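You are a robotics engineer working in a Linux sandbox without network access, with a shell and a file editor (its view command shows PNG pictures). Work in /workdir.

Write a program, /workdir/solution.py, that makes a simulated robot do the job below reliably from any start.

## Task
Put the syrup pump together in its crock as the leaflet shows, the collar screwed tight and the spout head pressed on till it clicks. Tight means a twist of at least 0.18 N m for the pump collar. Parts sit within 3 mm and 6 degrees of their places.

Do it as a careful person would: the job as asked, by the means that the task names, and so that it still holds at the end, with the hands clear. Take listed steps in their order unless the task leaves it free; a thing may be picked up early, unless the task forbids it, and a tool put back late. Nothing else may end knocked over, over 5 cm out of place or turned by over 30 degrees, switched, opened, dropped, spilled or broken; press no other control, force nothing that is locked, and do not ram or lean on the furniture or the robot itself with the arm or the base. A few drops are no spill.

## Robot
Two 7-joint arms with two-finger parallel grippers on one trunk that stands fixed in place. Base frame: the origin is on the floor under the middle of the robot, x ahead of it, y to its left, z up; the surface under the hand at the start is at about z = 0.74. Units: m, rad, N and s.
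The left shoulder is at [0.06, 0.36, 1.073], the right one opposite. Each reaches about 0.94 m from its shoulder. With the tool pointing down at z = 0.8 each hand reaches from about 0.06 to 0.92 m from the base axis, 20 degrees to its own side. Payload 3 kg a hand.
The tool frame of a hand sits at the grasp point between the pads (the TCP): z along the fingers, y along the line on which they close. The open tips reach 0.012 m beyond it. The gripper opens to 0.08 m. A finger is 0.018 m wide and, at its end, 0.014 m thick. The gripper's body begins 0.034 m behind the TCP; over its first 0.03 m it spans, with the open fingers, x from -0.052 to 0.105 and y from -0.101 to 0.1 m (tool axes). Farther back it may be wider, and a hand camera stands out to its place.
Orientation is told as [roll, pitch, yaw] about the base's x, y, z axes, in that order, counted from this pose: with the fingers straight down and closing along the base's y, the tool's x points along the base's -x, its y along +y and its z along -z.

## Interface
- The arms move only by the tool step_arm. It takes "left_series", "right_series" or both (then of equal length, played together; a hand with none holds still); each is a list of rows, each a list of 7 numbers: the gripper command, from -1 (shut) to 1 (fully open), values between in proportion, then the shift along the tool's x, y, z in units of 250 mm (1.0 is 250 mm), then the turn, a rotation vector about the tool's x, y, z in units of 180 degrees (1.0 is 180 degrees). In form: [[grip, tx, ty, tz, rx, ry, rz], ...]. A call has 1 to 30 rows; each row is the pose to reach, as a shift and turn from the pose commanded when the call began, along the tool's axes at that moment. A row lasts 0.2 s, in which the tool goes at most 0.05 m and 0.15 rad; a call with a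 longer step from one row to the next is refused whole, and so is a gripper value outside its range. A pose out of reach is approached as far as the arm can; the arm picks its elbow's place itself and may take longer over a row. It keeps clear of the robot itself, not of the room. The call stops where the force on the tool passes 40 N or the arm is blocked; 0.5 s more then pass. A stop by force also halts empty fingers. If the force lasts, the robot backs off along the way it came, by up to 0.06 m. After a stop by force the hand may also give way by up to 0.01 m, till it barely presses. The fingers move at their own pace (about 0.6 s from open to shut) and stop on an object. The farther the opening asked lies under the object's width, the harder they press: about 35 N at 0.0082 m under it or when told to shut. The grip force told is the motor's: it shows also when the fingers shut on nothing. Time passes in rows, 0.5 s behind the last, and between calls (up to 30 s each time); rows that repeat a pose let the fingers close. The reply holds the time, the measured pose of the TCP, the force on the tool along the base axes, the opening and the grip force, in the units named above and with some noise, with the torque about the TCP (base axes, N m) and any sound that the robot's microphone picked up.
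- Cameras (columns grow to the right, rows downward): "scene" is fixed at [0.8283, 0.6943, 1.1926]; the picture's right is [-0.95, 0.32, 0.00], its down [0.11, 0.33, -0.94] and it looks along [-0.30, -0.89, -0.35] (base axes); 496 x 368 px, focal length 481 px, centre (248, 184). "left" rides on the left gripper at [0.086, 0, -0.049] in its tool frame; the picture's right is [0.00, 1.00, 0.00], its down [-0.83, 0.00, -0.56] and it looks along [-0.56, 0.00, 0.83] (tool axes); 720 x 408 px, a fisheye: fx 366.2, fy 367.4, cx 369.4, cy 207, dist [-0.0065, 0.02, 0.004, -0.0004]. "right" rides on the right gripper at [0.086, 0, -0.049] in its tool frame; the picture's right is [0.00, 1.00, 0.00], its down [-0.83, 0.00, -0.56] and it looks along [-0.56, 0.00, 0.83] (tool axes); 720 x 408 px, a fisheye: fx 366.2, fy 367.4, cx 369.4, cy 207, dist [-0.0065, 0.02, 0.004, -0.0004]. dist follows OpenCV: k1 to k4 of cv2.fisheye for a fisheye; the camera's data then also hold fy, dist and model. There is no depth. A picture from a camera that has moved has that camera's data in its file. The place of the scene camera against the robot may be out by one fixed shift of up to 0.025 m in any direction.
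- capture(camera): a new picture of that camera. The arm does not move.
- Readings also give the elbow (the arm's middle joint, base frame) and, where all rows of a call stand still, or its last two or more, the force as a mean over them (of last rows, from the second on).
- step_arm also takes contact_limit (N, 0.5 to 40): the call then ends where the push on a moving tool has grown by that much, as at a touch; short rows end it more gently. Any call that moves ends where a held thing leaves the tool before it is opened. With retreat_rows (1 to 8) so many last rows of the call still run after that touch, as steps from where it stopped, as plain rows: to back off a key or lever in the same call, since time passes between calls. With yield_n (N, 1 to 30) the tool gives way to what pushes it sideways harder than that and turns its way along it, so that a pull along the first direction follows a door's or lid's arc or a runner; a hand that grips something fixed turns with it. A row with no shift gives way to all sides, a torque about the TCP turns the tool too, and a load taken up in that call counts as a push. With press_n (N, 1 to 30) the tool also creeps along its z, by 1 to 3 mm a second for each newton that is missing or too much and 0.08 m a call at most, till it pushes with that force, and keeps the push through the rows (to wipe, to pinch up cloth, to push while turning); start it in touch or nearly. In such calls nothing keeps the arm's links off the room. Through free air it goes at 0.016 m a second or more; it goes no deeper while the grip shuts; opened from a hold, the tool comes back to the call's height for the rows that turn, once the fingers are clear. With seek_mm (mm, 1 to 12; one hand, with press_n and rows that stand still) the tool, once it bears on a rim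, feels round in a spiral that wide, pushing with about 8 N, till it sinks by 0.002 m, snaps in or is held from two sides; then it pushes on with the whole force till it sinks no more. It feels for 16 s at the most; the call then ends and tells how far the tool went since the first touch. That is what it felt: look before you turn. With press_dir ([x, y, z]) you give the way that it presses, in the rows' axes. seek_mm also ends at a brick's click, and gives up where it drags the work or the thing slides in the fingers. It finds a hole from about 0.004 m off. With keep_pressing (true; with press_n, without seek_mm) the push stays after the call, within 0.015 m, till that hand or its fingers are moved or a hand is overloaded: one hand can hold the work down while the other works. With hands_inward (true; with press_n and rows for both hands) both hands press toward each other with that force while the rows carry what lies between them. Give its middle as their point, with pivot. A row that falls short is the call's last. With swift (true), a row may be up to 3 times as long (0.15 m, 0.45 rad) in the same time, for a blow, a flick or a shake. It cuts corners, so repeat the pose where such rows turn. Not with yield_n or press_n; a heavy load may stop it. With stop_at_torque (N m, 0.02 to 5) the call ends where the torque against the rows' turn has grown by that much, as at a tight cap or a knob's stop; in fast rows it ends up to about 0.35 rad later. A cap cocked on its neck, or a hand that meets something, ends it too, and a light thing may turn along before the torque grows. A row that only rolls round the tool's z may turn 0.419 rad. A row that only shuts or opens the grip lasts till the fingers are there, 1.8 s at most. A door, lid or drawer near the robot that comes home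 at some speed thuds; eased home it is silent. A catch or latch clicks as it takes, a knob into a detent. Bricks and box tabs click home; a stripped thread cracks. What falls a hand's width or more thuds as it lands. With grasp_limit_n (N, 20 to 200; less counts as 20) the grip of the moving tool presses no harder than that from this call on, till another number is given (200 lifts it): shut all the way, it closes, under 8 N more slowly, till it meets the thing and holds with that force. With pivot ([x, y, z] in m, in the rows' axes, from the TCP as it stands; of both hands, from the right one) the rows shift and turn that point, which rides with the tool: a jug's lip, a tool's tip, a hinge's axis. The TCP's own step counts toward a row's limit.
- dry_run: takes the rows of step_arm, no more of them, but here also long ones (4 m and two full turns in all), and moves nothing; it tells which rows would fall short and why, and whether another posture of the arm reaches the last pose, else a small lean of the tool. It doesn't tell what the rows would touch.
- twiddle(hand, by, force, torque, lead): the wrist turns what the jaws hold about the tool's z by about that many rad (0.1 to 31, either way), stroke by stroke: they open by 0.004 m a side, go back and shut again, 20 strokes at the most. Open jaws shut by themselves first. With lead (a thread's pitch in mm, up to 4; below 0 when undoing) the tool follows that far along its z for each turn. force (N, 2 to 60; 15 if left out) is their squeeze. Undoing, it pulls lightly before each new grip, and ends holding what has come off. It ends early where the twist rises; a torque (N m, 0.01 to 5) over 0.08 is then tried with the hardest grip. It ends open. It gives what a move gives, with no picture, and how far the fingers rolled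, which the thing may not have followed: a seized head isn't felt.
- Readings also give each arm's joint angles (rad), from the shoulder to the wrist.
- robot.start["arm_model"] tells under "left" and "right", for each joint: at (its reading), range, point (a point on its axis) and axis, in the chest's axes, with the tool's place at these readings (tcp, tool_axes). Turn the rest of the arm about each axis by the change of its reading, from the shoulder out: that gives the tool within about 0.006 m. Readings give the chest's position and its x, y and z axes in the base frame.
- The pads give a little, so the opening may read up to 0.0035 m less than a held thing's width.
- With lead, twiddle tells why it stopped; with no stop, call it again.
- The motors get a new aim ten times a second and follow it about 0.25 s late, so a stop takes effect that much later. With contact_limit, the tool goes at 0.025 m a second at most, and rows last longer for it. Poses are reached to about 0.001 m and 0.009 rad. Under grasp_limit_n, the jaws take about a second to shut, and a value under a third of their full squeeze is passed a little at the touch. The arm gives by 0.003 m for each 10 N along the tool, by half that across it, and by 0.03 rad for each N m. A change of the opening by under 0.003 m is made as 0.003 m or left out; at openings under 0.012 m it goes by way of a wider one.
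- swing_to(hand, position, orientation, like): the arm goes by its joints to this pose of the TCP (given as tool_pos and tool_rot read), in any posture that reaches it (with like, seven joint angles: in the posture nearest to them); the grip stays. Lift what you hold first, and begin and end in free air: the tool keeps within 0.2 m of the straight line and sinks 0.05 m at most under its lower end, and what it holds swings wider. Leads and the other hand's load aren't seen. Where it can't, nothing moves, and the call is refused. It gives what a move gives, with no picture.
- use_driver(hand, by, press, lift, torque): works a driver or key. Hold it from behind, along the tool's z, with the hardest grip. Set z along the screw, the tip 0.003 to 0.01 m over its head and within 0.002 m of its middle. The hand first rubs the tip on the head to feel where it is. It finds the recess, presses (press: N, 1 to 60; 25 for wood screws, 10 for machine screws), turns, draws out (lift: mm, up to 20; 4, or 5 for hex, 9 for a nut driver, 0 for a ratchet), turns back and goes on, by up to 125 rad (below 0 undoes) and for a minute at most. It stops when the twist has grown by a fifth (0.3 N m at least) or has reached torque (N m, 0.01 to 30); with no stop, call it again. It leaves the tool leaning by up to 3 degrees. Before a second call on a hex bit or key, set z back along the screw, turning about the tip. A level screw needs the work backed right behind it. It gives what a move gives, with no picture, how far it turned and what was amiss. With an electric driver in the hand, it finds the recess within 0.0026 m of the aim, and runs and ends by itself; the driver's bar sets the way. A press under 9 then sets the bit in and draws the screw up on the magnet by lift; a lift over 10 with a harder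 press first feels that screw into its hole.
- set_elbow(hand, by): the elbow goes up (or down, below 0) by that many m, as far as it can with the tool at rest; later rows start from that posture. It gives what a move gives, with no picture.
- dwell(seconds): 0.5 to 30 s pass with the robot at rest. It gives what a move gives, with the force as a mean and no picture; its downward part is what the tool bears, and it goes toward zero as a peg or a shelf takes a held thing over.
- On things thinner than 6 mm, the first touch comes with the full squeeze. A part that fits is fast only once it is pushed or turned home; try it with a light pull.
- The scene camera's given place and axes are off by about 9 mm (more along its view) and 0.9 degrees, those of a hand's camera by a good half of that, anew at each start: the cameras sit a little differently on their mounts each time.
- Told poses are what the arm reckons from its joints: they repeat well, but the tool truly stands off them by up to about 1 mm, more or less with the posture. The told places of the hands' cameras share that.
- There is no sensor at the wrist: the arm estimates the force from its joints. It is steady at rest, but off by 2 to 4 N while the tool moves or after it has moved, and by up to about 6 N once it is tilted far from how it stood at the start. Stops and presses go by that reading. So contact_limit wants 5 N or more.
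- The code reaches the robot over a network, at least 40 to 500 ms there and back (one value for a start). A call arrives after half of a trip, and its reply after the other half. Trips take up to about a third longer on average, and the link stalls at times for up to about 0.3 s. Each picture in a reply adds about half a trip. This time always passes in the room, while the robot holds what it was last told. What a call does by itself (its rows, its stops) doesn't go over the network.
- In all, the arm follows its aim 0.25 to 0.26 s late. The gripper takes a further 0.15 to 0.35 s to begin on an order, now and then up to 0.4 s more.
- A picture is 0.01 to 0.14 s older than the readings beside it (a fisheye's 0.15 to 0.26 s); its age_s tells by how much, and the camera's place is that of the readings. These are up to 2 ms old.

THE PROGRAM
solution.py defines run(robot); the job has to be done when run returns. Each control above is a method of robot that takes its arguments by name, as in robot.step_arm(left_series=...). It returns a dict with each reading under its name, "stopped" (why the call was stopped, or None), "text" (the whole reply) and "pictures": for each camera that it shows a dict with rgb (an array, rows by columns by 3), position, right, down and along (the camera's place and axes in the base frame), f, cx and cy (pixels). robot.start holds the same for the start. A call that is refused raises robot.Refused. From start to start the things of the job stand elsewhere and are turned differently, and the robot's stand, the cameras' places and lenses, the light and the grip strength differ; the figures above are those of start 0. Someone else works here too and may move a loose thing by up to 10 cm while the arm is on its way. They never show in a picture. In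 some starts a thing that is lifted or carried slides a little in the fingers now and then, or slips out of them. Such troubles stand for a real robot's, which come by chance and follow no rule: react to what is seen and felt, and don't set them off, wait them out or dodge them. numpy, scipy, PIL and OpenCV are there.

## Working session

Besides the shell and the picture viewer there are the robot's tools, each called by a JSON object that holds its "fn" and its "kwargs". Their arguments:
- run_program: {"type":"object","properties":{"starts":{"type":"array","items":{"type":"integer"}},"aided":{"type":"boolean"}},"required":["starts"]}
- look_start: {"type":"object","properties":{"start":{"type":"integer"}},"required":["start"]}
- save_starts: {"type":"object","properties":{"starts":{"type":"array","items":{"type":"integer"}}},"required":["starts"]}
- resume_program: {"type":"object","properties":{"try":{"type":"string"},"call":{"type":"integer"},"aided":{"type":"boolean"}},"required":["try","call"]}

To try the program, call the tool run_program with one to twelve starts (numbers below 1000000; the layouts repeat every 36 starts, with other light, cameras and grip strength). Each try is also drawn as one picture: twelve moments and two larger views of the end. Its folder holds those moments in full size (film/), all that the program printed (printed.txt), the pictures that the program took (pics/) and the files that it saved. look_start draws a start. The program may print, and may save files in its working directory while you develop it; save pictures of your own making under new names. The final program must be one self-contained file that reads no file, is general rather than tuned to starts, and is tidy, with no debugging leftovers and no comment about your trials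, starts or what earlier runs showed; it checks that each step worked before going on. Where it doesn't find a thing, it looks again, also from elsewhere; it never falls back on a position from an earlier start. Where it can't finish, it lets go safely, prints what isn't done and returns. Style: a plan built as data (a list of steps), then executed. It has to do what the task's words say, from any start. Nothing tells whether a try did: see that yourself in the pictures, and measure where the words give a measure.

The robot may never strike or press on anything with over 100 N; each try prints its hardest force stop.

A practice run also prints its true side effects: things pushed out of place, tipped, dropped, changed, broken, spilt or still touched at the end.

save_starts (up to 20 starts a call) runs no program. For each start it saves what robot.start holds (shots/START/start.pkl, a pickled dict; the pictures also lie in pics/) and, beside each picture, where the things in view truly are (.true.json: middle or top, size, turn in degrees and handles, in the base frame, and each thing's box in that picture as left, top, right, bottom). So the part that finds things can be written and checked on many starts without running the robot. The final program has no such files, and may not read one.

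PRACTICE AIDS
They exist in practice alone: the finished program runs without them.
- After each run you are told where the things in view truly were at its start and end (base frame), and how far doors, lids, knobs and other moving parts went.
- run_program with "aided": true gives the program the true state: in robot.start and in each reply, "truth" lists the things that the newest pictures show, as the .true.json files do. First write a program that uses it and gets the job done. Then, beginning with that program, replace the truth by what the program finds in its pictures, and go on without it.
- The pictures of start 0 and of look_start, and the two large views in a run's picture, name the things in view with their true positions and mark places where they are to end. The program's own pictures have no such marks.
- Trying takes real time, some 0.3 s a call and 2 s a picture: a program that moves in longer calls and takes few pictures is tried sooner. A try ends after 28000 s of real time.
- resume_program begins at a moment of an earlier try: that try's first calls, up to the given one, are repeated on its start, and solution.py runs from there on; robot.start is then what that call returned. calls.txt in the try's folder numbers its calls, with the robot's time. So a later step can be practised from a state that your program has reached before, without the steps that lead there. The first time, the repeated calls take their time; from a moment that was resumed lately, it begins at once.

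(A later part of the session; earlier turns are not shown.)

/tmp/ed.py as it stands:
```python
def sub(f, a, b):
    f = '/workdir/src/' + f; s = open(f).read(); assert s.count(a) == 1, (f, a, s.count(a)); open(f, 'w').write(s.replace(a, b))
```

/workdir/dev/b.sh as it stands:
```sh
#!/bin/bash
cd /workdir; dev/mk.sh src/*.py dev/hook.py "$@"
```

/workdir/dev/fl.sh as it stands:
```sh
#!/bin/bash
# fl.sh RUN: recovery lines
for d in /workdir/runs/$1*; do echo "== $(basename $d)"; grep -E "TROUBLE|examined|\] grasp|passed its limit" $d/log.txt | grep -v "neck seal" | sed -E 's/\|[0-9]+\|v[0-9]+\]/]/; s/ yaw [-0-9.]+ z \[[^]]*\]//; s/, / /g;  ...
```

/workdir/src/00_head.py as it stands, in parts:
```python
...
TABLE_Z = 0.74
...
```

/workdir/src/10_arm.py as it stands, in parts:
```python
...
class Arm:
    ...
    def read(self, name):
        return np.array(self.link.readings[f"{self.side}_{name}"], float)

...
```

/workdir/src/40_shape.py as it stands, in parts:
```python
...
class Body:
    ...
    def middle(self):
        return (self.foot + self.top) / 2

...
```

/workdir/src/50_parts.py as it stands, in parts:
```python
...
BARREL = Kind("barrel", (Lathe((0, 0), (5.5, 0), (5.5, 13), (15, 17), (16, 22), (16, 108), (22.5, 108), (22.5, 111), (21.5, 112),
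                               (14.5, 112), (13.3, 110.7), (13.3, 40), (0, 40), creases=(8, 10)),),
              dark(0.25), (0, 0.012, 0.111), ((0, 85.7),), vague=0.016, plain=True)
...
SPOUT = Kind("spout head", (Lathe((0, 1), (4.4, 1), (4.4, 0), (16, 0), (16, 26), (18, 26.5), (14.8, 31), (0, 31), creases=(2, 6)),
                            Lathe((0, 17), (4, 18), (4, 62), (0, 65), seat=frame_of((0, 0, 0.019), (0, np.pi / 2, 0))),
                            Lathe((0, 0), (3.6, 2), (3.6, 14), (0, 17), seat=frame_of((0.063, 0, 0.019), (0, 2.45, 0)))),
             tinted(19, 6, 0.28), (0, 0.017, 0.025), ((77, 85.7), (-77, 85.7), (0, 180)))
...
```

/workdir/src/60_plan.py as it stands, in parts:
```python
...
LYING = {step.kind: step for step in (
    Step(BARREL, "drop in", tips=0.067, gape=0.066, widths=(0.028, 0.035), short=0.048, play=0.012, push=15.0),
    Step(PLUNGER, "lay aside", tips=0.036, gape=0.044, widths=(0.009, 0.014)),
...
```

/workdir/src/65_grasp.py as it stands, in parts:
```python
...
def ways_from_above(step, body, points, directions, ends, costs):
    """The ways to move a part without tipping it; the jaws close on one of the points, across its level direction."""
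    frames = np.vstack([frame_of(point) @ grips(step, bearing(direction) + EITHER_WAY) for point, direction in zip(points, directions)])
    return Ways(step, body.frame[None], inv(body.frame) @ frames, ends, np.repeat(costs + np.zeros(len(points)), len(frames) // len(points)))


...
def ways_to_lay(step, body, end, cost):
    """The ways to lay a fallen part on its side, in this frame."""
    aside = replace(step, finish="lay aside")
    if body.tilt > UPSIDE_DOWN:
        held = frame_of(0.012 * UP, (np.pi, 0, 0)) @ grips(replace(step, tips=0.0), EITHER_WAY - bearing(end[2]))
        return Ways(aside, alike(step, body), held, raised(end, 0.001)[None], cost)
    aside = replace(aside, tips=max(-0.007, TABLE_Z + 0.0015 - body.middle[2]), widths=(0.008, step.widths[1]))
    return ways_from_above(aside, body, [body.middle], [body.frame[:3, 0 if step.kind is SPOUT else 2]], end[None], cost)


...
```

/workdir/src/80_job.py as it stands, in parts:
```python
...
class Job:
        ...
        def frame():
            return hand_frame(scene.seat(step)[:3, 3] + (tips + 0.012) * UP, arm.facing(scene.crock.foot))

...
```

```bash
cd /workdir; python3 - <<'E'
exec(open('dev/ed.py').read())
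sub('65_grasp.py','''    return ways_from_above(aside, body, [body.middle], [body.frame[:3, 0 if step.kind is SPOUT else 2]], end[None], cost)''','''    along = body.frame[:3, 0 if step.kind is SPOUT else 2]
    offsets = np.array([-0.022, 0, 0.022] if step.kind is BARREL else [0])
    return ways_from_above(aside, body, body.middle + np.outer(offsets, along), [along] * len(offsets), end[None], cost + 30 * abs(offsets))''')
sub('60_plan.py','tips=0.067, gape=0.066, widths=(0.028, 0.035)','tips=0.067, gape=0.058, widths=(0.028, 0.035)')
sub('65_grasp.py','''    aside = replace(aside, tips=max(-0.007, TABLE_Z + 0.0015 - body.middle[2]), widths=(0.008, step.widths[1]))''','''    aside = replace(aside, tips=max(-0.007, TABLE_Z + 0.0015 - body.middle[2]), widths=(0.008, step.widths[1]),
                    gape=0.05 if step.kind is BARREL else step.gape)''')
E
(OMP_NUM_THREADS=1 python3 dev/c3.py 3 10 barrel > /tmp/a.txt 2>&1 &  OMP_NUM_THREADS=1 python3 dev/c3.py 5 14 barrel > /tmp/b.txt 2>&1; wait); cat /tmp/a.txt /tmp/b.txt | sed -E 's/\(0, [0-9.]+\) //' | grep -E "lay|FAIL"; dev/b.sh dev/x21.py
```

```text
23 barrel [0.91 0.16]: [lay l c8.0 cr0.3 34,34] [dro r c2.6 cr0.1 -23,63]  23s
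8 barrel [0.92 0.19]: [dro l c22.4 cr19.6 -28,57] FAIL 5s
15 barrel [0.84 0.05]: [lay l c15.3 cr7.8 -23,-23] [dro r c2.6 cr0.0 -28,57]  23s
24 barrel [ 0.7  -0.02]: [lay r c22.3 cr15.6 23,23] FAIL 9s
26 barrel [ 0.54 -0.04]: [lay l c7.8 cr0.5 52,52] [dro r c2.6 cr0.0 40,-46]  29s
26 barrel [0.51 0.01]: [lay r c4.8 cr0.0 0,0] [dro r c2.7 cr0.2 -28,57]  27s
11 barrel [0.8  0.26]: [lay l c4.8 cr0.0 0,0] [dro l c2.7 cr0.0 -23,63]  24s
6 barrel [ 0.81 -0.02]: [lay r c28.0 cr0.1 17,17] [dro r c2.6 cr0.0 -28,57]  9s
26 barrel [ 0.5  -0.02]: [lay r c4.5 cr0.0 0,0] [dro r c2.5 cr0.0 -28,57]  27s
0 barrel [ 0.92 -0.  ]: NONE FAIL 4s
7 barrel [0.79 0.25]: [lay l c4.8 cr0.0 0,0] [dro l c2.7 cr0.1 -23,63]  17s
12 barrel [0.87 0.25]: [lay l c207.8 cr0.7 -17,-17] [dro l c2.9 cr0.0 40,-46]  11s
26 barrel [ 0.49 -0.01]: [lay r c4.6 cr0.1 0,0] [dro r c2.5 cr0.1 -28,57]  26s
```

{"fn": "run_program", "kwargs": {"starts": [139,141,142,143,176,131], "aided": true}}

```text
start 139: the program ran to its end; ended at 1734 s after 1004 calls; force stops 0; side effects: none; picture: runs/082_start139/film.png
truly, at the start (base frame, m): neck seal middle [0.631, 0.067, 0.759], turned -146.0 degrees; pump barrel middle [0.53, 0.079, 0.796], turned 11.0 degrees; valve ball middle [0.445, 0.003, 0.748], turned 72.0 degrees; pump spring middle [0.64, 0.173, 0.765], turned -21.0 degrees; pump plunger middle [0.551, -0.218, 0.779], turned 141.0 degrees; portion ring middle [0.605, -0.224, 0.747], turned -46.0 degrees; pump collar middle [0.46, -0.226, 0.752], turned -80.0 degrees; spout head middle [0.395, -0.103, 0.755], turned -102.0 degrees; syrup crock middle [0.601, -0.106, 0.809], turned -135.0 degrees; valve rest middle [0.658, 0.085, 0.75], turned -146.0 degrees; syrup pump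 leaflet middle [0.812, -0.319, 0.873], turned -139.0 degrees; drying block middle [0.76, 0.025, 0.765], turned -135.0 degrees
truly, at the end (base frame, m): neck seal middle [0.576, -0.133, 0.878], turned 152.0 degrees; pump barrel middle [0.575, -0.132, 0.829], turned -44.0 degrees; pump plunger middle [0.575, -0.133, 0.89], turned -124.0 degrees; portion ring middle [0.605, -0.224, 0.747], turned -46.0 degrees; pump collar middle [0.46, -0.226, 0.752], turned -80.0 degrees; spout head middle [0.395, -0.103, 0.755], turned -102.0 degrees
Mishap at the neck seal: room had to be made at the neck seal.
Mishap at the barrel: test drop.
Mishap at the barrel: the barrel is not to be seen.
Mishap at the plunger: test drop.
The pump is put together, the collar is tight and the spout head has clicked.
cpu 182 calls 1004 views 169

start 141: the program ran to its end; ended at 1853 s after 987 calls; force stops 0; side effects: none; picture: runs/082_start141/film.png
truly, at the start (base frame, m): neck seal middle [0.612, 0.105, 0.759], turned -137.0 degrees; pump barrel middle [0.742, -0.047, 0.796], turned -39.0 degrees; valve ball middle [0.422, 0.062, 0.748], turned 134.0 degrees; pump spring middle [0.584, -0.222, 0.765], turned -54.0 degrees; pump plunger middle [0.478, 0.027, 0.779], turned -120.0 degrees; portion ring middle [0.684, -0.107, 0.747], turned 2.0 degrees; pump collar middle [0.338, -0.048, 0.752], turned -114.0 degrees; spout head middle [0.527, -0.165, 0.755], turned -88.0 degrees; syrup pump leaflet middle [0.744, -0.313, 0.873], turned -131.0 degrees; syrup crock middle [0.601, -0.035, 0.809], turned -135.0 degrees; valve rest middle [0.635, 0.127, 0.75], turned -137.0 degrees; drying block middle [0.76, 0.095, 0.765], turned -135.0 degrees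; orange granola card middle [0.837, 0.457, 0.771], turned -135.0 degrees
truly, at the end (base frame, m): neck seal middle [0.64, -0.034, 0.878], turned 41.0 degrees; pump barrel middle [0.639, -0.035, 0.829], turned -27.0 degrees; pump plunger middle [0.639, -0.035, 0.89], turned 176.0 degrees; portion ring middle [0.71, -0.183, 0.747], turned 79.0 degrees; pump collar middle [0.338, -0.048, 0.752], turned -114.0 degrees; spout head middle [0.527, -0.165, 0.755], turned -88.0 degrees
Mishap at the barrel: test drop.
Mishap at the plunger: test drop.
Mishap at the plunger: room had to be made at the plunger.
The pump is put together, the collar is tight and the spout head has clicked.
cpu 473 calls 987 views 159

start 142: the program ran to its end; ended at 3018 s after 1464 calls; force stops 0; side effects: none; picture: runs/082_start142/film.png
truly, at the start (base frame, m): neck seal middle [0.598, 0.171, 0.759], turned -121.0 degrees; pump barrel middle [0.76, 0.267, 0.796], turned 28.0 degrees; valve ball middle [0.558, -0.11, 0.748], turned -96.0 degrees; pump spring middle [0.501, 0.048, 0.765], turned 101.0 degrees; pump plunger middle [0.831, 0.207, 0.779], turned 115.0 degrees; portion ring middle [0.48, -0.023, 0.747], turned -1.0 degrees; pump collar middle [0.483, -0.248, 0.752], turned -87.0 degrees; spout head middle [0.431, -0.101, 0.755], turned 166.0 degrees; syrup pump leaflet middle [0.769, -0.247, 0.873], turned -149.0 degrees; valve rest middle [0.615, 0.199, 0.75], turned -121.0 degrees; syrup crock middle [0.601, -0.035, 0.809], turned -135.0 degrees; drying block middle [0.778, 0.118, 0.765], turned -134.0 degrees
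truly, at the end (base frame, m): neck seal middle [0.601, -0.036, 0.879], turned 88.0 degrees; pump barrel middle [0.66, 0.13, 0.759], turned -108.0 degrees; valve ball middle [0.558, -0.11, 0.748], turned -96.0 degrees; pump spring middle [0.501, 0.048, 0.765], turned 101.0 degrees; pump plunger middle [0.831, 0.207, 0.779], turned 115.0 degrees; portion ring middle [0.48, -0.023, 0.747], turned -1.0 degrees; pump collar middle [0.483, -0.248, 0.752], turned -87.0 degrees; spout head middle [0.431, -0.101, 0.755], turned 166.0 degrees
Mishap at the barrel: test drop.
Mishap at the barrel: the barrel is not to be seen.
Mishap at the barrel: the barrel is not to be seen.
Mishap at the barrel: the barrel is not to be seen.
Mishap at the barrel: the barrel is not to be seen.
Mishap at the barrel: the barrel is not to be seen.
Mishap at the barrel: the barrel is not to be seen.
Not done: barrel, ball, spring, plunger.
cpu 216 calls 1464 views 293

start 143: the program ran to its end; ended at 1929 s after 1062 calls; force stops 0; side effects: none; picture: runs/082_start143/film.png
truly, at the start (base frame, m): neck seal middle [0.762, 0.064, 0.759], turned -135.0 degrees; pump barrel middle [0.576, -0.052, 0.796], turned -163.0 degrees; valve ball middle [0.738, 0.204, 0.748], turned 90.0 degrees; pump spring middle [0.854, -0.118, 0.765], turned 101.0 degrees; pump plunger middle [0.692, 0.019, 0.779], turned -165.0 degrees; portion ring middle [0.524, -0.116, 0.747], turned -40.0 degrees; pump collar middle [0.781, -0.158, 0.752], turned -130.0 degrees; spout head middle [0.437, -0.096, 0.755], turned -51.0 degrees; syrup crock middle [0.672, -0.106, 0.809], turned -135.0 degrees; syrup pump leaflet middle [0.893, -0.33, 0.873], turned -129.0 degrees
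truly, at the end (base frame, m): neck seal middle [0.672, -0.106, 0.879], turned -9.0 degrees; pump barrel middle [0.672, -0.106, 0.83], turned 57.0 degrees; pump plunger middle [0.79, 0.041, 0.749], turned -43.0 degrees; portion ring middle [0.524, -0.116, 0.747], turned -40.0 degrees; pump collar middle [0.781, -0.158, 0.752], turned -130.0 degrees; spout head middle [0.437, -0.096, 0.755], turned -51.0 degrees
Mishap at the barrel: the right arm stopped: stopped in row 4 (right hand): the held thing left the tool.
Mishap at the plunger: test drop.
Mishap at the plunger: the plunger is out of reach.
Mishap at the plunger: the plunger is out of reach.
Mishap at the plunger: the plunger is out of reach.
Mishap at the plunger: the plunger is out of reach.
Mishap at the plunger: the plunger is out of reach.
too many
cpu 773 calls 1062 views 194

start 176: the program ran to its end; ended at 2185 s after 1218 calls; force stops 0; side effects: none; picture: runs/082_start176/film.png
truly, at the start (base frame, m): neck seal middle [0.354, 0.425, 0.759], turned -88.0 degrees; pump barrel middle [0.426, 0.595, 0.796], turned 123.0 degrees; valve ball middle [0.418, 0.386, 0.748], turned -7.0 degrees; pump spring middle [0.607, 0.363, 0.765], turned -47.0 degrees; pump plunger middle [0.487, 0.422, 0.779], turned 37.0 degrees; portion ring middle [0.428, 0.16, 0.747], turned 93.0 degrees; pump collar middle [0.31, 0.217, 0.752], turned -16.0 degrees; spout head middle [0.331, 0.331, 0.755], turned 104.0 degrees; syrup crock middle [0.5, 0.3, 0.809], turned -90.0 degrees; valve rest middle [0.353, 0.457, 0.75], turned -88.0 degrees; drying block middle [0.55, 0.489, 0.765], turned -105.0 degrees; syrup pump leaflet middle [0.788, 0.338, 0.873], turned -77.0 degrees
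truly, at the end (base frame, m): neck seal middle [0.465, 0.299, 0.879], turned 90.0 degrees; pump barrel middle [0.464, 0.3, 0.83], turned 118.0 degrees; pump plunger middle [0.464, 0.3, 0.89], turned 36.0 degrees; portion ring middle [0.428, 0.16, 0.747], turned 93.0 degrees; pump collar middle [0.31, 0.217, 0.752], turned -16.0 degrees; spout head middle [0.331, 0.331, 0.755], turned 104.0 degrees; valve rest middle [0.352, 0.457, 0.75], turned -89.0 degrees; syrup crock middle [0.464, 0.3, 0.809], turned -90.0 degrees; drying block middle [0.55, 0.489, 0.765], turned -105.0 degrees
Mishap at the barrel: test drop.
Mishap at the plunger: test drop.
Mishap at the plunger: room had to be made at the plunger.
Mishap at the plunger: the left arm stopped: stopped in row 4 (left hand): the held thing left the tool.
Mishap at the plunger: the left arm stopped: stopped in row 9 (left hand): the held thing left the tool.
The pump is put together, the collar is tight and the spout head has clicked.
cpu 290 calls 1218 views 204

start 131: the program ran to its end; ended at 2037 s after 1146 calls; force stops 0; side effects: none; picture: runs/082_start131/film.png
truly, at the start (base frame, m): neck seal middle [0.506, 0.041, 0.759], turned -137.0 degrees; pump barrel middle [0.868, 0.163, 0.796], turned -29.0 degrees; valve ball middle [0.634, -0.025, 0.748], turned -175.0 degrees; pump spring middle [0.581, -0.214, 0.765], turned 37.0 degrees; pump plunger middle [0.791, -0.056, 0.779], turned -7.0 degrees; portion ring middle [0.415, -0.093, 0.747], turned 64.0 degrees; pump collar middle [0.418, -0.313, 0.752], turned 103.0 degrees; spout head middle [0.37, -0.163, 0.755], turned 132.0 degrees; valve rest middle [0.529, 0.063, 0.75], turned -137.0 degrees; syrup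 pump leaflet middle [0.686, -0.326, 0.873], turned -139.0 degrees; drying block middle [0.76, 0.025, 0.765], turned -135.0 degrees; syrup crock middle [0.601, -0.106, 0.809], turned -135.0 degrees; orange granola card middle [0.837, 0.387, 0.771], turned -135.0 degrees; teal muesli card middle [0.868, 0.356, 0.771], turned -135.0 degrees
truly, at the end (base frame, m): neck seal middle [0.6, -0.106, 0.878], turned 1.0 degrees; pump barrel middle [0.6, -0.106, 0.829], turned -105.0 degrees; pump plunger middle [0.842, -0.041, 0.749], turned -156.0 degrees; portion ring middle [0.415, -0.093, 0.747], turned 64.0 degrees; pump collar middle [0.418, -0.313, 0.752], turned 103.0 degrees; spout head middle [0.37, -0.163, 0.755], turned 132.0 degrees
Mishap at the barrel: test drop.
Mishap at the barrel: the left arm stopped: stopped in row 9 (left hand): the held thing left the tool.
Mishap at the barrel: the right arm stopped: stopped in row 4 (right hand): the held thing left the tool.
Mishap at the plunger: test drop.
Mishap at the plunger: the plunger is out of reach.
Mishap at the plunger: the plunger is out of reach.
Mishap at the plunger: the plunger is out of reach.
too many
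cpu 271 calls 1146 views 204
```

```bash
cd /workdir; ls runs | tail -8; dev/fl.sh 082 2>&1 | cut -c1-220 | head -120
```

```text
081_start141
081_start142
082_start131
082_start139
082_start141
082_start142
082_start143
082_start176
== 082_start131
[289] grasp barrel push home left 1.1 0 11.4 11.4
[317] ! test drop || T [.817 .189 .759] t86
[410] examined barrel .6801 85.7 || T [.817 .189 .759] t86
[421] grasp barrel drop in left 2.8 0 22.6 63.0
[447] !  the held thing left the tool || T [.657 .185 .767] t87
[541] examined barrel .6291 85.7 || T [.647 .169 .759] t86
[552] grasp barrel drop in right 2.6 .002762 28.4 57.3
[577] !  the held thing left the tool || T [.617 0.1 .759] t86
[671] examined barrel .6306 85.7 || T [.617 0.1 .759] t86
[682] grasp barrel drop in right 2.7 .003236 22.6 63.0
[745] grasp ball drop in left 2.4 .5768 28.6 28.6
[792] grasp spring drop in right 1.2 .09411 11.4 11.4
[835] grasp plunger set down right .8383 .00103 5.7 5.7
[864] ! test drop || T [.842 -.041 .749] t97
[956] examined plunger .8438 97.5 || T [.842 -.041 .749] t97
[956] ! the plunger is out of reach || T [.842 -.041 .749] t97
[1048] examined plunger .8453 97.5 || T [.842 -.041 .749] t97
[1048] ! the plunger is out of reach || T [.842 -.041 .749] t97
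[1140] examined plunger .8358 97.5 || T [.842 -.041 .749] t97
[1140] ! the plunger is out of reach || T [.842 -.041 .749] t97
== 082_start139
[394] grasp barrel push home right .6706 0 0 0
[423] ! test drop || T [.562 .026 .759] t86
[516] examined barrel .6506 85.7 || T [.562 .026 .759] t86
[527] grasp barrel lay aside left 5.4 .2113 0 0
[574] examined barrel .3423 85.7 || T [.514 .085 .758] t86
[574] ! the barrel is not to be seen || T [.514 .085 .758] t86
[667] examined barrel .6369 85.7 || T [.514 .085 .758] t86
[678] grasp barrel drop in right 2.5 .002762 28.4 57.3
[740] grasp ball drop in right 1.0 .0002761 5.7 5.7
[785] grasp spring drop in left 1.0 0 0 0
[828] grasp plunger set down right 1.1 .1777 17.1 17.1
[857] ! test drop || T [.551 -.217 .779] t0
[949] examined plunger .7895 0 || T [.551 -.217 .779] t0
[949] grasp plunger set down right 1.1 .1847 17.1 17.1
== 082_start141
[273] grasp barrel push home right .7584 0 0 0
[302] ! test drop || T [0.6 -.089 .759] t86
[394] examined barrel .6539 85.7 || T [0.6 -.089 .759] t86
[404] grasp barrel lay aside right 7.4 1.0 22.9 22.9
[451] examined barrel .7081 85.7 || T [.418 -.107 .758] t86
[451] grasp barrel drop in left 2.6 .002762 28.4 57.3
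[516] grasp ball drop in left 1.3 .003936 5.7 5.7
[562] grasp spring drop in right 1.1 .007945 11.4 11.4
[604] grasp plunger set down right .6466 0 0 0
[629] ! test drop || T [.528 .054 .749] t97
[722] examined plunger .8114 97.5 || T [.528 .054 .749] t97
[741] ! room had to be made at the plunger || T [.528 .054 .749] t97
[834] examined plunger .8279 97.5 || T [.528 .054 .749] t97
[834] grasp plunger lay aside left 7.2 .1784 28.6 28.6
[883] examined plunger .7927 97.5 || T [0.4 .036 .749] t97
[883] grasp plunger lay aside right 4.2 .2354 45.9 51.5
[934] examined plunger .8817 0 || T [.465 .011 .779] t0
[934] grasp plunger set down right .6606 0 0 0
== 082_start142
[282] grasp barrel push home left .7554 0 0 0
[312] ! test drop || T [.791 0.3 .759] t86
[405] examined barrel .6298 85.7 || T [.791 0.3 .759] t86
[416] grasp barrel lay aside left 4.8 0 0 0
[463] examined barrel .256 85.7 || T [0.6 0.1 .759] t87
[463] ! the barrel is not to be seen || T [0.6 0.1 .759] t87
[556] examined barrel .09503 85.7 || T [0.6 0.1 .759] t87
[576] examined barrel .2309 85.7 || T [0.6 0.1 .759] t87
[596] examined barrel .1195 85.7 || T [0.6 0.1 .759] t87
[666] examined barrel .154 85.7 || T [0.6 0.1 .759] t87
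[666] ! the barrel is not to be seen || T [0.6 0.1 .759] t87
[759] examined barrel .1341 85.7 || T [0.6 0.1 .759] t87
[779] examined barrel .09456 85.7 || T [0.6 0.1 .759] t87
[849] examined barrel .09035 85.7 || T [0.6 0.1 .759] t87
[849] ! the barrel is not to be seen || T [0.6 0.1 .759] t87
[942] examined barrel .1665 85.7 || T [0.6 0.1 .759] t87
[962] examined barrel .1072 85.7 || T [0.6 0.1 .759] t87
[1032] examined barrel .097 85.7 || T [0.6 0.1 .759] t87
[1032] ! the barrel is not to be seen || T [0.6 0.1 .759] t87
[1125] examined barrel .1548 85.7 || T [0.6 0.1 .759] t87
[1145] examined barrel .1188 85.7 || T [0.6 0.1 .759] t87
[1165] examined barrel .2285 85.7 || T [0.6 0.1 .759] t87
[1235] examined barrel .09191 85.7 || T [0.6 0.1 .759] t87
[1235] ! the barrel is not to be seen || T [0.6 0.1 .759] t87
[1328] examined barrel .2453 85.7 || T [0.6 0.1 .759] t87
[1348] examined barrel .1035 85.7 || T [0.6 0.1 .759] t87
[1368] examined barrel .1478 85.7 || T [0.6 0.1 .759] t87
[1388] examined barrel .1209 85.7 || T [0.6 0.1 .759] t87
[1458] examined barrel .09236 85.7 || T [0.6 0.1 .759] t87
[1458] ! the barrel is not to be seen || T [0.6 0.1 .759] t87
== 082_start143
[282] grasp barrel push home right .6983 0 0 0
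[307] !  the held thing left the tool || T [.577 -.052 .796] t1
[400] examined barrel .7531 0 || T [.577 -.053 .796] t0
[410] grasp barrel push home right .6983 0 0 0
[476] grasp ball drop in left 1.4 0 11.4 11.4
[519] grasp spring drop in right 1.4 .001011 17.1 17.1
[562] grasp plunger set down right .7543 .001359 0 0
[591] ! test drop || T [0.7 .041 .749] t97
[684] examined plunger .7724 97.5 || T [0.7 .041 .749] t97
[684] ! the plunger is out of reach || T [0.7 .041 .749] t97
[777] examined plunger .7768 97.5 || T [0.7 .041 .749] t97
[777] ! the plunger is out of reach || T [0.7 .041 .749] t97
[870] examined plunger .7649 97.5 || T [0.7 .041 .749] t97
[870] ! the plunger is out of reach || T [0.7 .041 .749] t97
[963] examined plunger .7712 97.5 || T [0.7 .041 .749] t97
[963] ! the plunger is out of reach || T [0.7 .041 .749] t97
[1056] examined plunger .7693 97.5 || T [0.7 .041 .749] t97
[1056] ! the plunger is out of reach || T [0.7 .041 .749] t97
== 082_start176
[279] grasp barrel push home left .5927 0 5.7 5.7
[308] ! test drop || T [.348 .599 .759] t86
[399] examined barrel .5812 85.7 || T [.348 .599 .759] t86
[409] grasp barrel drop in left 3.6 .002762 28.4 57.3
[467] grasp ball drop in left 2.2 .07464 0 0
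[512] grasp spring drop in left .9524 .003143 0 0
[557] grasp plunger set down left .6017 .002635 0 0
[584] ! test drop || T [.549 .365 .749] t97
[675] examined plunger .7488 97.5 || T [.549 .365 .749] t97
[693] ! room had to be made at the plunger || T [.549 .365 .749] t97
[784] examined plunger .7818 97.5 || T [.549 .365 .749] t97
[784] grasp plunger lay aside left 5.4 1.2 45.9 51.5
[833] examined plunger .8718 0 || T [0.4 .594 .779] t0
[833] grasp plunger set down left .667 0 11.4 11.4
```

```bash
cd /workdir; wc -l src/*.py; cat src/00_head.py src/05_frames.py src/10_arm.py src/20_space.py
```

```text
   23 src/00_head.py
   54 src/05_frames.py
  220 src/10_arm.py
   65 src/20_space.py
  109 src/30_view.py
  220 src/40_shape.py
   78 src/50_parts.py
  183 src/55_find.py
   87 src/57_room.py
   47 src/60_plan.py
  166 src/65_grasp.py
  283 src/70_scene.py
  393 src/80_job.py
 1928 total
"""Assembles the syrup pump in its crock, in the order that the leaflet shows."""
from copy import copy
from dataclasses import dataclass, replace
from functools import cached_property, lru_cache
from itertools import product

import cv2
import numpy as np
from numpy.linalg import inv, norm
from scipy import ndimage
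from scipy.spatial import Delaunay, cKDTree
from scipy.spatial.transform import Rotation

UP = np.array([0.0, 0.0, 1.0])
TABLE_Z = 0.74


class Trouble(Exception):
    """Something didn't go as planned."""


class Lost(Trouble):
    """A thing is not to be seen."""
# ---------------------------------------------------------------- frames


def frame_of(shift=(0, 0, 0), turn=(0, 0, 0)):
    """A frame is a 4 x 4 matrix; turn is a rotation vector."""
    frame = np.eye(4)
    frame[:3, :3] = cv2.Rodrigues(np.array(turn, float))[0]
    frame[:3, 3] = shift
    return frame


def frame_with(origin, axes):
    return frame_of(origin, Rotation.from_matrix(np.transpose(axes)).as_rotvec())


def hand_frame(point, yaw=0.0, pitch=0.0, roll=0.0):
    """The tool frame at a point. Without angles the fingers point down and the camera is on the near side."""
    return frame_with(point, Rotation.from_euler("xyz", [roll, pitch, yaw]).apply(np.diag([-1.0, 1.0, -1.0])))


def raised(frame, by):
    return frame_of(by * UP) @ frame


def carry(frame, points):
    return points @ frame[:3, :3].T + frame[:3, 3]


def difference(start, end):
    """The shift, in base axes, and the turn, in the start's axes, that lead from one frame to the other."""
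    return end[:3, 3] - start[:3, 3], Rotation.from_matrix(start[:3, :3].T @ end[:3, :3]).as_rotvec()


def line(start, end, step):
    """Up to 30 frames, about step apart, that lead straight from one frame to the other."""
    shift, turn = difference(start, end)
    count = int(min(30, np.ceil(max(norm(shift) / step, norm(turn) / 0.12, 1))))
    return np.array([frame_of(share * shift) @ start @ frame_of(turn=share * turn) for share in np.arange(1, count + 1) / count])


def unit(vectors):
    return vectors / (norm(vectors, axis=-1, keepdims=True) + 1e-12)


def wrap(angle):
    return (angle + np.pi) % (2 * np.pi) - np.pi


def bearing(vector):
    return np.arctan2(vector[1], vector[0])


def ramp(values, zero, one):
    return np.clip((values - zero) / (one - zero), 0, 1)
# ---------------------------------------------------------------- arms

TRAVEL_Z = 1.10
PARKED = np.array([0.38, 0.5, TRAVEL_Z + 0.02])  # for the left hand
STRAIGHT_ELBOW = 0.45
EASY_POSTURE = (0.0, 0.3, 0.0, 1.6, 0.0, 1.3, 0.0)
TOUCH = 6.0
FELL_SHORT = "it fell short"
SLIPPED = "left the tool"


class Chain:
    """An arm's joints. The third is kept at zero, which keeps the elbow up."""

    def __init__(self, model, chest):
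        self.at = np.array(model["at"])
        self.low, self.high = np.array(model["range"]).T
        self.low[3] = STRAIGHT_ELBOW
        self.points = carry(chest, np.array(model["point"]))
        self.axes = unit(np.array(model["axis"])) @ chest[:3, :3].T
        self.outward = np.sign(self.points[0, 1])
        self.tool = chest @ frame_with(model["tcp"], model["tool_axes"])

    def place(self, angles):
        """For each row of angles: the joints' points, their axes, and the tool frame."""
        moved, joint = np.tile(np.eye(4), (2, len(angles), 1, 1))
        points, axes = [], []
        for point, axis, turns in zip(self.points, self.axes, (angles - self.at).T):
            points.append(moved[:, :3, :3] @ point + moved[:, :3, 3])
            axes.append(moved[:, :3, :3] @ axis)
            joint[:, :3, :3] = Rotation.from_rotvec(turns[:, None] * axis).as_matrix()
            joint[:, :3, 3] = point - joint[:, :3, :3] @ point
            moved = moved @ joint
        return np.stack(points, 1), np.stack(axes, 1), moved @ self.tool

    def forearm(self, angles):
        """For each row of angles: the corners of the forearm's middle line, which bends round the wrist's inner side."""
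        points, axes, _ = self.place(angles)
        wrist = points[:, 5]
        knuckle = points[:, 6] + axes[:, 6] * ((wrist - points[:, 6]) * axes[:, 6]).sum(1, keepdims=True)
        bend, root = wrist - 0.076 * self.outward * axes[:, 5], wrist + 0.25 * self.outward * axes[:, 4]
        return np.stack([knuckle, wrist, bend, root, points[:, 3]], 1)

    def solve(self, frames, like=EASY_POSTURE):
        """For each tool frame: the joint angles, and how far the tightest of them is from its end (-1 if out of reach)."""
        angles = np.broadcast_to(like, (len(frames), 7)) * [1, 1, 0, 1, 1, 1, 0]
        for _ in range(16):
            points, axes, tool = self.place(angles)
            miss = np.hstack([frames[:, :3, 3] - tool[:, :3, 3], 0.3 * (frames[:, :3, 2] - tool[:, :3, 2])])
            slopes = np.dstack([np.cross(axes, tool[:, None, :3, 3] - points), 0.3 * np.cross(axes, tool[:, None, :3, 2])])
            slopes[:, [2, 6]] = 0
            change = np.linalg.solve(slopes @ slopes.transpose(0, 2, 1) + 1e-4 * np.eye(7), slopes @ miss[..., None])[..., 0]
            angles = np.clip(angles + 0.5 * change / np.maximum(np.abs(change).max(1, keepdims=True), 0.5), self.low, self.high)
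        now, wanted = tool[:, :3, 0], frames[:, :3, 0]
        roll = np.arctan2((np.cross(now, wanted) * axes[:, 6]).sum(1), (now * wanted).sum(1))
        middle = (self.low[6] + self.high[6]) / 2
        angles[:, 6] = middle + wrap(roll - middle)
        slack = np.minimum(angles - self.low, self.high - angles).min(1)
        return angles, np.where(norm(miss, axis=1) < 0.001, slack, -1.0)


class Link:
    """Calls the robot and keeps its newest readings."""

    def __init__(self, robot):
        self.robot = robot
        self.readings = dict(robot.start)

    def call(self, control, **arguments):
        reply = getattr(self.robot, control)(**arguments)
        self.readings.update(reply)
        return reply


class Arm:
    """Moves one hand to tool frames given in the base frame."""

    def __init__(self, link, side):
        self.link, self.side = link, side
        chest = frame_with(link.readings["chest position"], link.readings["chest axes"])
        self.chain = Chain(link.readings["arm_model"][side], chest)
        self.shoulder, self.outward = self.chain.points[0], self.chain.outward
        self.grip = 1.0
        self.mount = np.eye(4)  # where the camera truly sits, from where it is told to

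    def read(self, name):
        return np.array(self.link.readings[f"{self.side}_{name}"], float)

    @property
    def frame(self):
        return hand_frame(self.read("tool_pos"), *self.read("tool_rot")[::-1])

    @property
    def opening(self):
        return float(self.read("opening"))

    def play(self, steps, **options):
        """Plays shifts and turns along the tool's axes, one pair a row."""
        rows = [[self.grip, *map(float, np.divide(shift, 0.25)), *map(float, np.divide(turn, np.pi))] for shift, turn in steps]
        return self.link.call("step_arm", **{f"{self.side}_series": rows}, **options)

    def hold(self, rows=2, **options):
        return self.play([(np.zeros(3), np.zeros(3))] * rows, **options)

    def jaws(self, width, rows=2, **options):
        self.grip = float(np.clip(width / 0.04 - 1, -1, 1))
        return self.hold(rows, **options)

    def visit(self, frames, **options):
        """Goes through the frames, one a row. Returns why it didn't get to the last, or None."""
        start = self.frame
        moves = [difference(start, frame) for frame in frames]
        stopped = self.play([(shift @ start[:3, :3], turn) for shift, turn in moves], **options)["stopped"]
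        shift, turn = difference(self.frame, frames[-1])
        return stopped or (FELL_SHORT if norm(shift) > 0.008 or norm(turn) > 0.06 else None)

    def move(self, goal, step=0.01, **options):
        return self.visit(line(self.frame, goal, step), **options)

    def check(self, stopped):
        if stopped:
            raise Trouble(f"the {self.side} arm stopped: {stopped}")

    def follow(self, frames):
        for first in range(0, len(frames), 30):
            part = frames[first:first + 30]
            stopped = self.visit(part)
            self.check(self.move(part[-1]) if stopped == FELL_SHORT else stopped)

    def go(self, goal, step=0.01):
        """Goes straight to the goal, by default so slowly that a bump stays well under 100 N."""
        self.follow(line(self.frame, goal, step))

    def creep(self, goal):
        """Goes to a goal nearby with care; friction in the joints makes the repeats necessary."""
        for _ in range(3):
            self.go(goal)
            if norm(difference(self.frame, goal)[0]) < 0.0003:
                break

    def feel(self, goal, near=0.002, force=TOUCH):
        """Goes toward the goal till it is that near or something is in the way, and returns how far is left."""
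        left, progress = norm(difference(self.frame, goal)[0]), np.inf
        while left > near and progress > 0.0025:
            shift = difference(self.frame, goal)[0]
            stopped = self.move(frame_of(shift * (min(0.06 / left, 1) - 1)) @ goal, step=0.002, contact_limit=force)
            self.check(SLIPPED in (stopped or "") and stopped)
            progress = left - norm(difference(self.frame, goal)[0])
            left -= progress
        return left

    def reach(self, goal):
        """Feels its way to the goal, and settles there."""
        if self.feel(goal) > 0.003:
            raise Trouble(f"something is in the {self.side} hand's way")
        self.creep(goal)

    def press(self, force, rows=8):
        return self.hold(rows, press_n=force, press_dir=(-UP @ self.frame[:3, :3]).tolist())

    def let_go(self, width):
        self.move(raised(self.frame, 0.001))
        self.jaws(width, 3)
        self.move(self.frame @ frame_of(-0.015 * UP), step=0.005)
        self.go(raised(self.frame, 0.045))

    def nearest_in_reach(self, frame, like=EASY_POSTURE):
        """The frame, shifted toward the shoulder or away from it as far as it has to be, and the joint angles for it."""
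        inward = unit((self.shoulder - frame[:3, 3]) * [1, 1, 0])
        frames = np.array([frame_of(by * inward) @ frame for by in sorted(0.01 * np.arange(-12, 40), key=abs)])
        angles, slack = self.chain.solve(frames, like)
        best = np.minimum(slack, 0.35).argmax()
        return frames[best], angles[best]

    def overhead(self, frame, like):
        return self.nearest_in_reach(raised(frame, max(TRAVEL_Z - frame[2, 3], 0)), like)

    def rise(self):
        if self.frame[2, 3] < TRAVEL_Z - 0.03:
            self.go(self.overhead(self.frame, self.read("joint angles"))[0], step=0.035)

    def arc(self, start, end, like):
        """Tool frames, one a row, and their forearms, on a level way along which the joints turn evenly."""
        now = self.read("joint angles")
        first, last = self.chain.solve(start[None], now)[0][0], self.chain.solve(end[None], like)[0][0]
        first[6] = now[6] + wrap(first[6] - now[6])
        angles = np.linspace(first, last, 300)
        frames = self.chain.place(angles)[2]
        frames[:, 2, 3] = np.linspace(start[2, 3], end[2, 3], len(frames))
        frames[-1] = end
        moves = [difference(*pair) for pair in zip(frames, frames[1:])]
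        time = np.cumsum([0] + [max(norm(shift) / 0.04, norm(turn) / 0.12) for shift, turn in moves])
        rows = np.minimum(np.searchsorted(time, np.linspace(0, time[-1], int(time[-1]) + 2)[1:]), len(frames) - 1)
        rows[-1] = len(frames) - 1
        return frames[rows], self.chain.forearm(angles[rows])

    def swing(self, goal, like=EASY_POSTURE):
        """Rises, and swings over the things on the table till it is over the goal."""
        self.rise()
        above, angles = self.overhead(goal, like)
        roll_pitch_yaw = Rotation.from_matrix(above[:3, :3] @ hand_frame(np.zeros(3))[:3, :3]).as_euler("xyz")
        try:
            self.check(self.link.call("swing_to", hand=self.side, position=above[:3, 3].tolist(),
                                      orientation=roll_pitch_yaw.tolist(), like=angles.tolist())["stopped"])
        except self.link.robot.Refused:
            note("swing refused")
            self.follow(self.arc(self.frame, above, angles)[0])

    def park(self):
        place = PARKED * [1, self.outward, 1]
        if norm(self.frame[:3, 3] - place) > 0.03:
            self.swing(hand_frame(place))

    def clear_of_other(self, points):
        """Whether the hand can work at these points while the other one is parked."""
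        return norm(points[..., :2] - PARKED[:2] * [1, -self.outward], axis=-1) > 0.32

    def facing(self, point):
        """The yaw at which the wrist is near the middle of its range when the hand is over the point."""
        return bearing(point - self.shoulder) - 0.5 * self.outward
# ---------------------------------------------------------------- room for the hand

# The hand without its fingers, as boxes in the tool frame: (x0, x1, y0, y1, z0, z1).
HAND_BOXES = [
    (-0.020, 0.020, -0.090, 0.090, -0.112, -0.034),  # body
    (-0.016, 0.016, -0.103, 0.103, -0.112, -0.038),  # its ends
    (-0.052, -0.020, -0.014, 0.014, -0.090, -0.041),  # box on its back
    (0.074, 0.099, -0.014, 0.014, -0.084, -0.049),  # camera
    (0.050, 0.110, -0.014, 0.014, -0.092, -0.064),  # its rear and its stalk
    (0.020, 0.050, -0.007, 0.007, -0.102, -0.079),
    (-0.046, 0.046, -0.046, 0.046, -0.280, -0.100),  # wrist
    (-0.028, 0.028, -0.096, 0.096, -0.155, -0.110),  # its handle, on either side
]
LENS = np.array([0.086, 0.0, -0.049])
ARM_RADIUS = 0.054
GRAZING, HITTING = 1.8, 9.0  # on the scale of crowding


def hand_boxes(opening):
    half = opening / 2
    fingers = [(-0.009, 0.009, half, half + 0.015, -0.008, 0.012), (-0.011, 0.011, half + 0.004, half + 0.027, -0.034, -0.008)]
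    fingers += [(x0, x1, -y1, -y0, z0, z1) for x0, x1, y0, y1, z0, z1 in fingers]
    return np.array(HAND_BOXES + fingers).reshape(-1, 3, 2)


def headroom(frames, boxes):
    """How far the lowest of these boxes of the hand is over the table."""
    return frames[..., 2, 3] + (boxes * frames[..., None, 2, :3, None]).min(-1).sum(-1).min(-1) - TABLE_Z


def hand_gaps(frame, opening, points):
    """Each point's distance from the hand; below zero inside it."""
    boxes, local = hand_boxes(opening), carry(inv(frame), points)
    result = np.ones(len(points))
    near = (np.abs(local[:, :2]) < 0.14).all(1) & (local[:, 2] < 0.04)
    outside = np.maximum(boxes[:, :, 0] - local[near, None], local[near, None] - boxes[:, :, 1])
    result[near] = (norm(np.maximum(outside, 0), axis=2) + np.minimum(outside.max(2), 0)).min(1)
    return result


def gaps(frame, forearm, opening, points):
    """Each point's distance from hand and forearm."""
    result = hand_gaps(frame, opening, points)
    high = points[:, 2] > forearm[:, 2].min() - ARM_RADIUS - 0.03
    limbs, offsets = np.diff(forearm, axis=0), points[high, None] - forearm[:-1]
    along = np.clip((offsets * limbs).sum(2) / (limbs ** 2).sum(1), 0, 1)
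    result[high] = np.minimum(result[high], norm(offsets - along[..., None] * limbs, axis=2).min(1) - ARM_RADIUS)
    return result


def columns(points):
    """The points, thinned, with the room under them filled: the hand comes from above."""
    filled = np.vstack([points - depth * UP for depth in np.arange(0, 0.3, 0.03)])
    filled = filled[filled[:, 2] > TABLE_Z + 0.002]
    return filled[np.unique((filled / [0.004, 0.004, 0.008]).astype(int), axis=0, return_index=True)[1]]


def crowding(frame, forearm, opening, solid, clutter, margin=0.0):
    """Zero with room to spare; it grows fast as the arm comes close to something and into it.

    Solid points are exact; clutter has some stray points, so it counts by their number.
    """
    least = min(gaps(frame, forearm, opening, solid).min(initial=1), headroom(frame, hand_boxes(opening)[:len(HAND_BOXES)]))
    near = np.maximum(gaps(frame, forearm, opening, clutter) - margin, -0.002)
    return 2.5 * np.exp((margin - least) / 0.003) + 0.3 * np.exp(-near / 0.003).sum()
```

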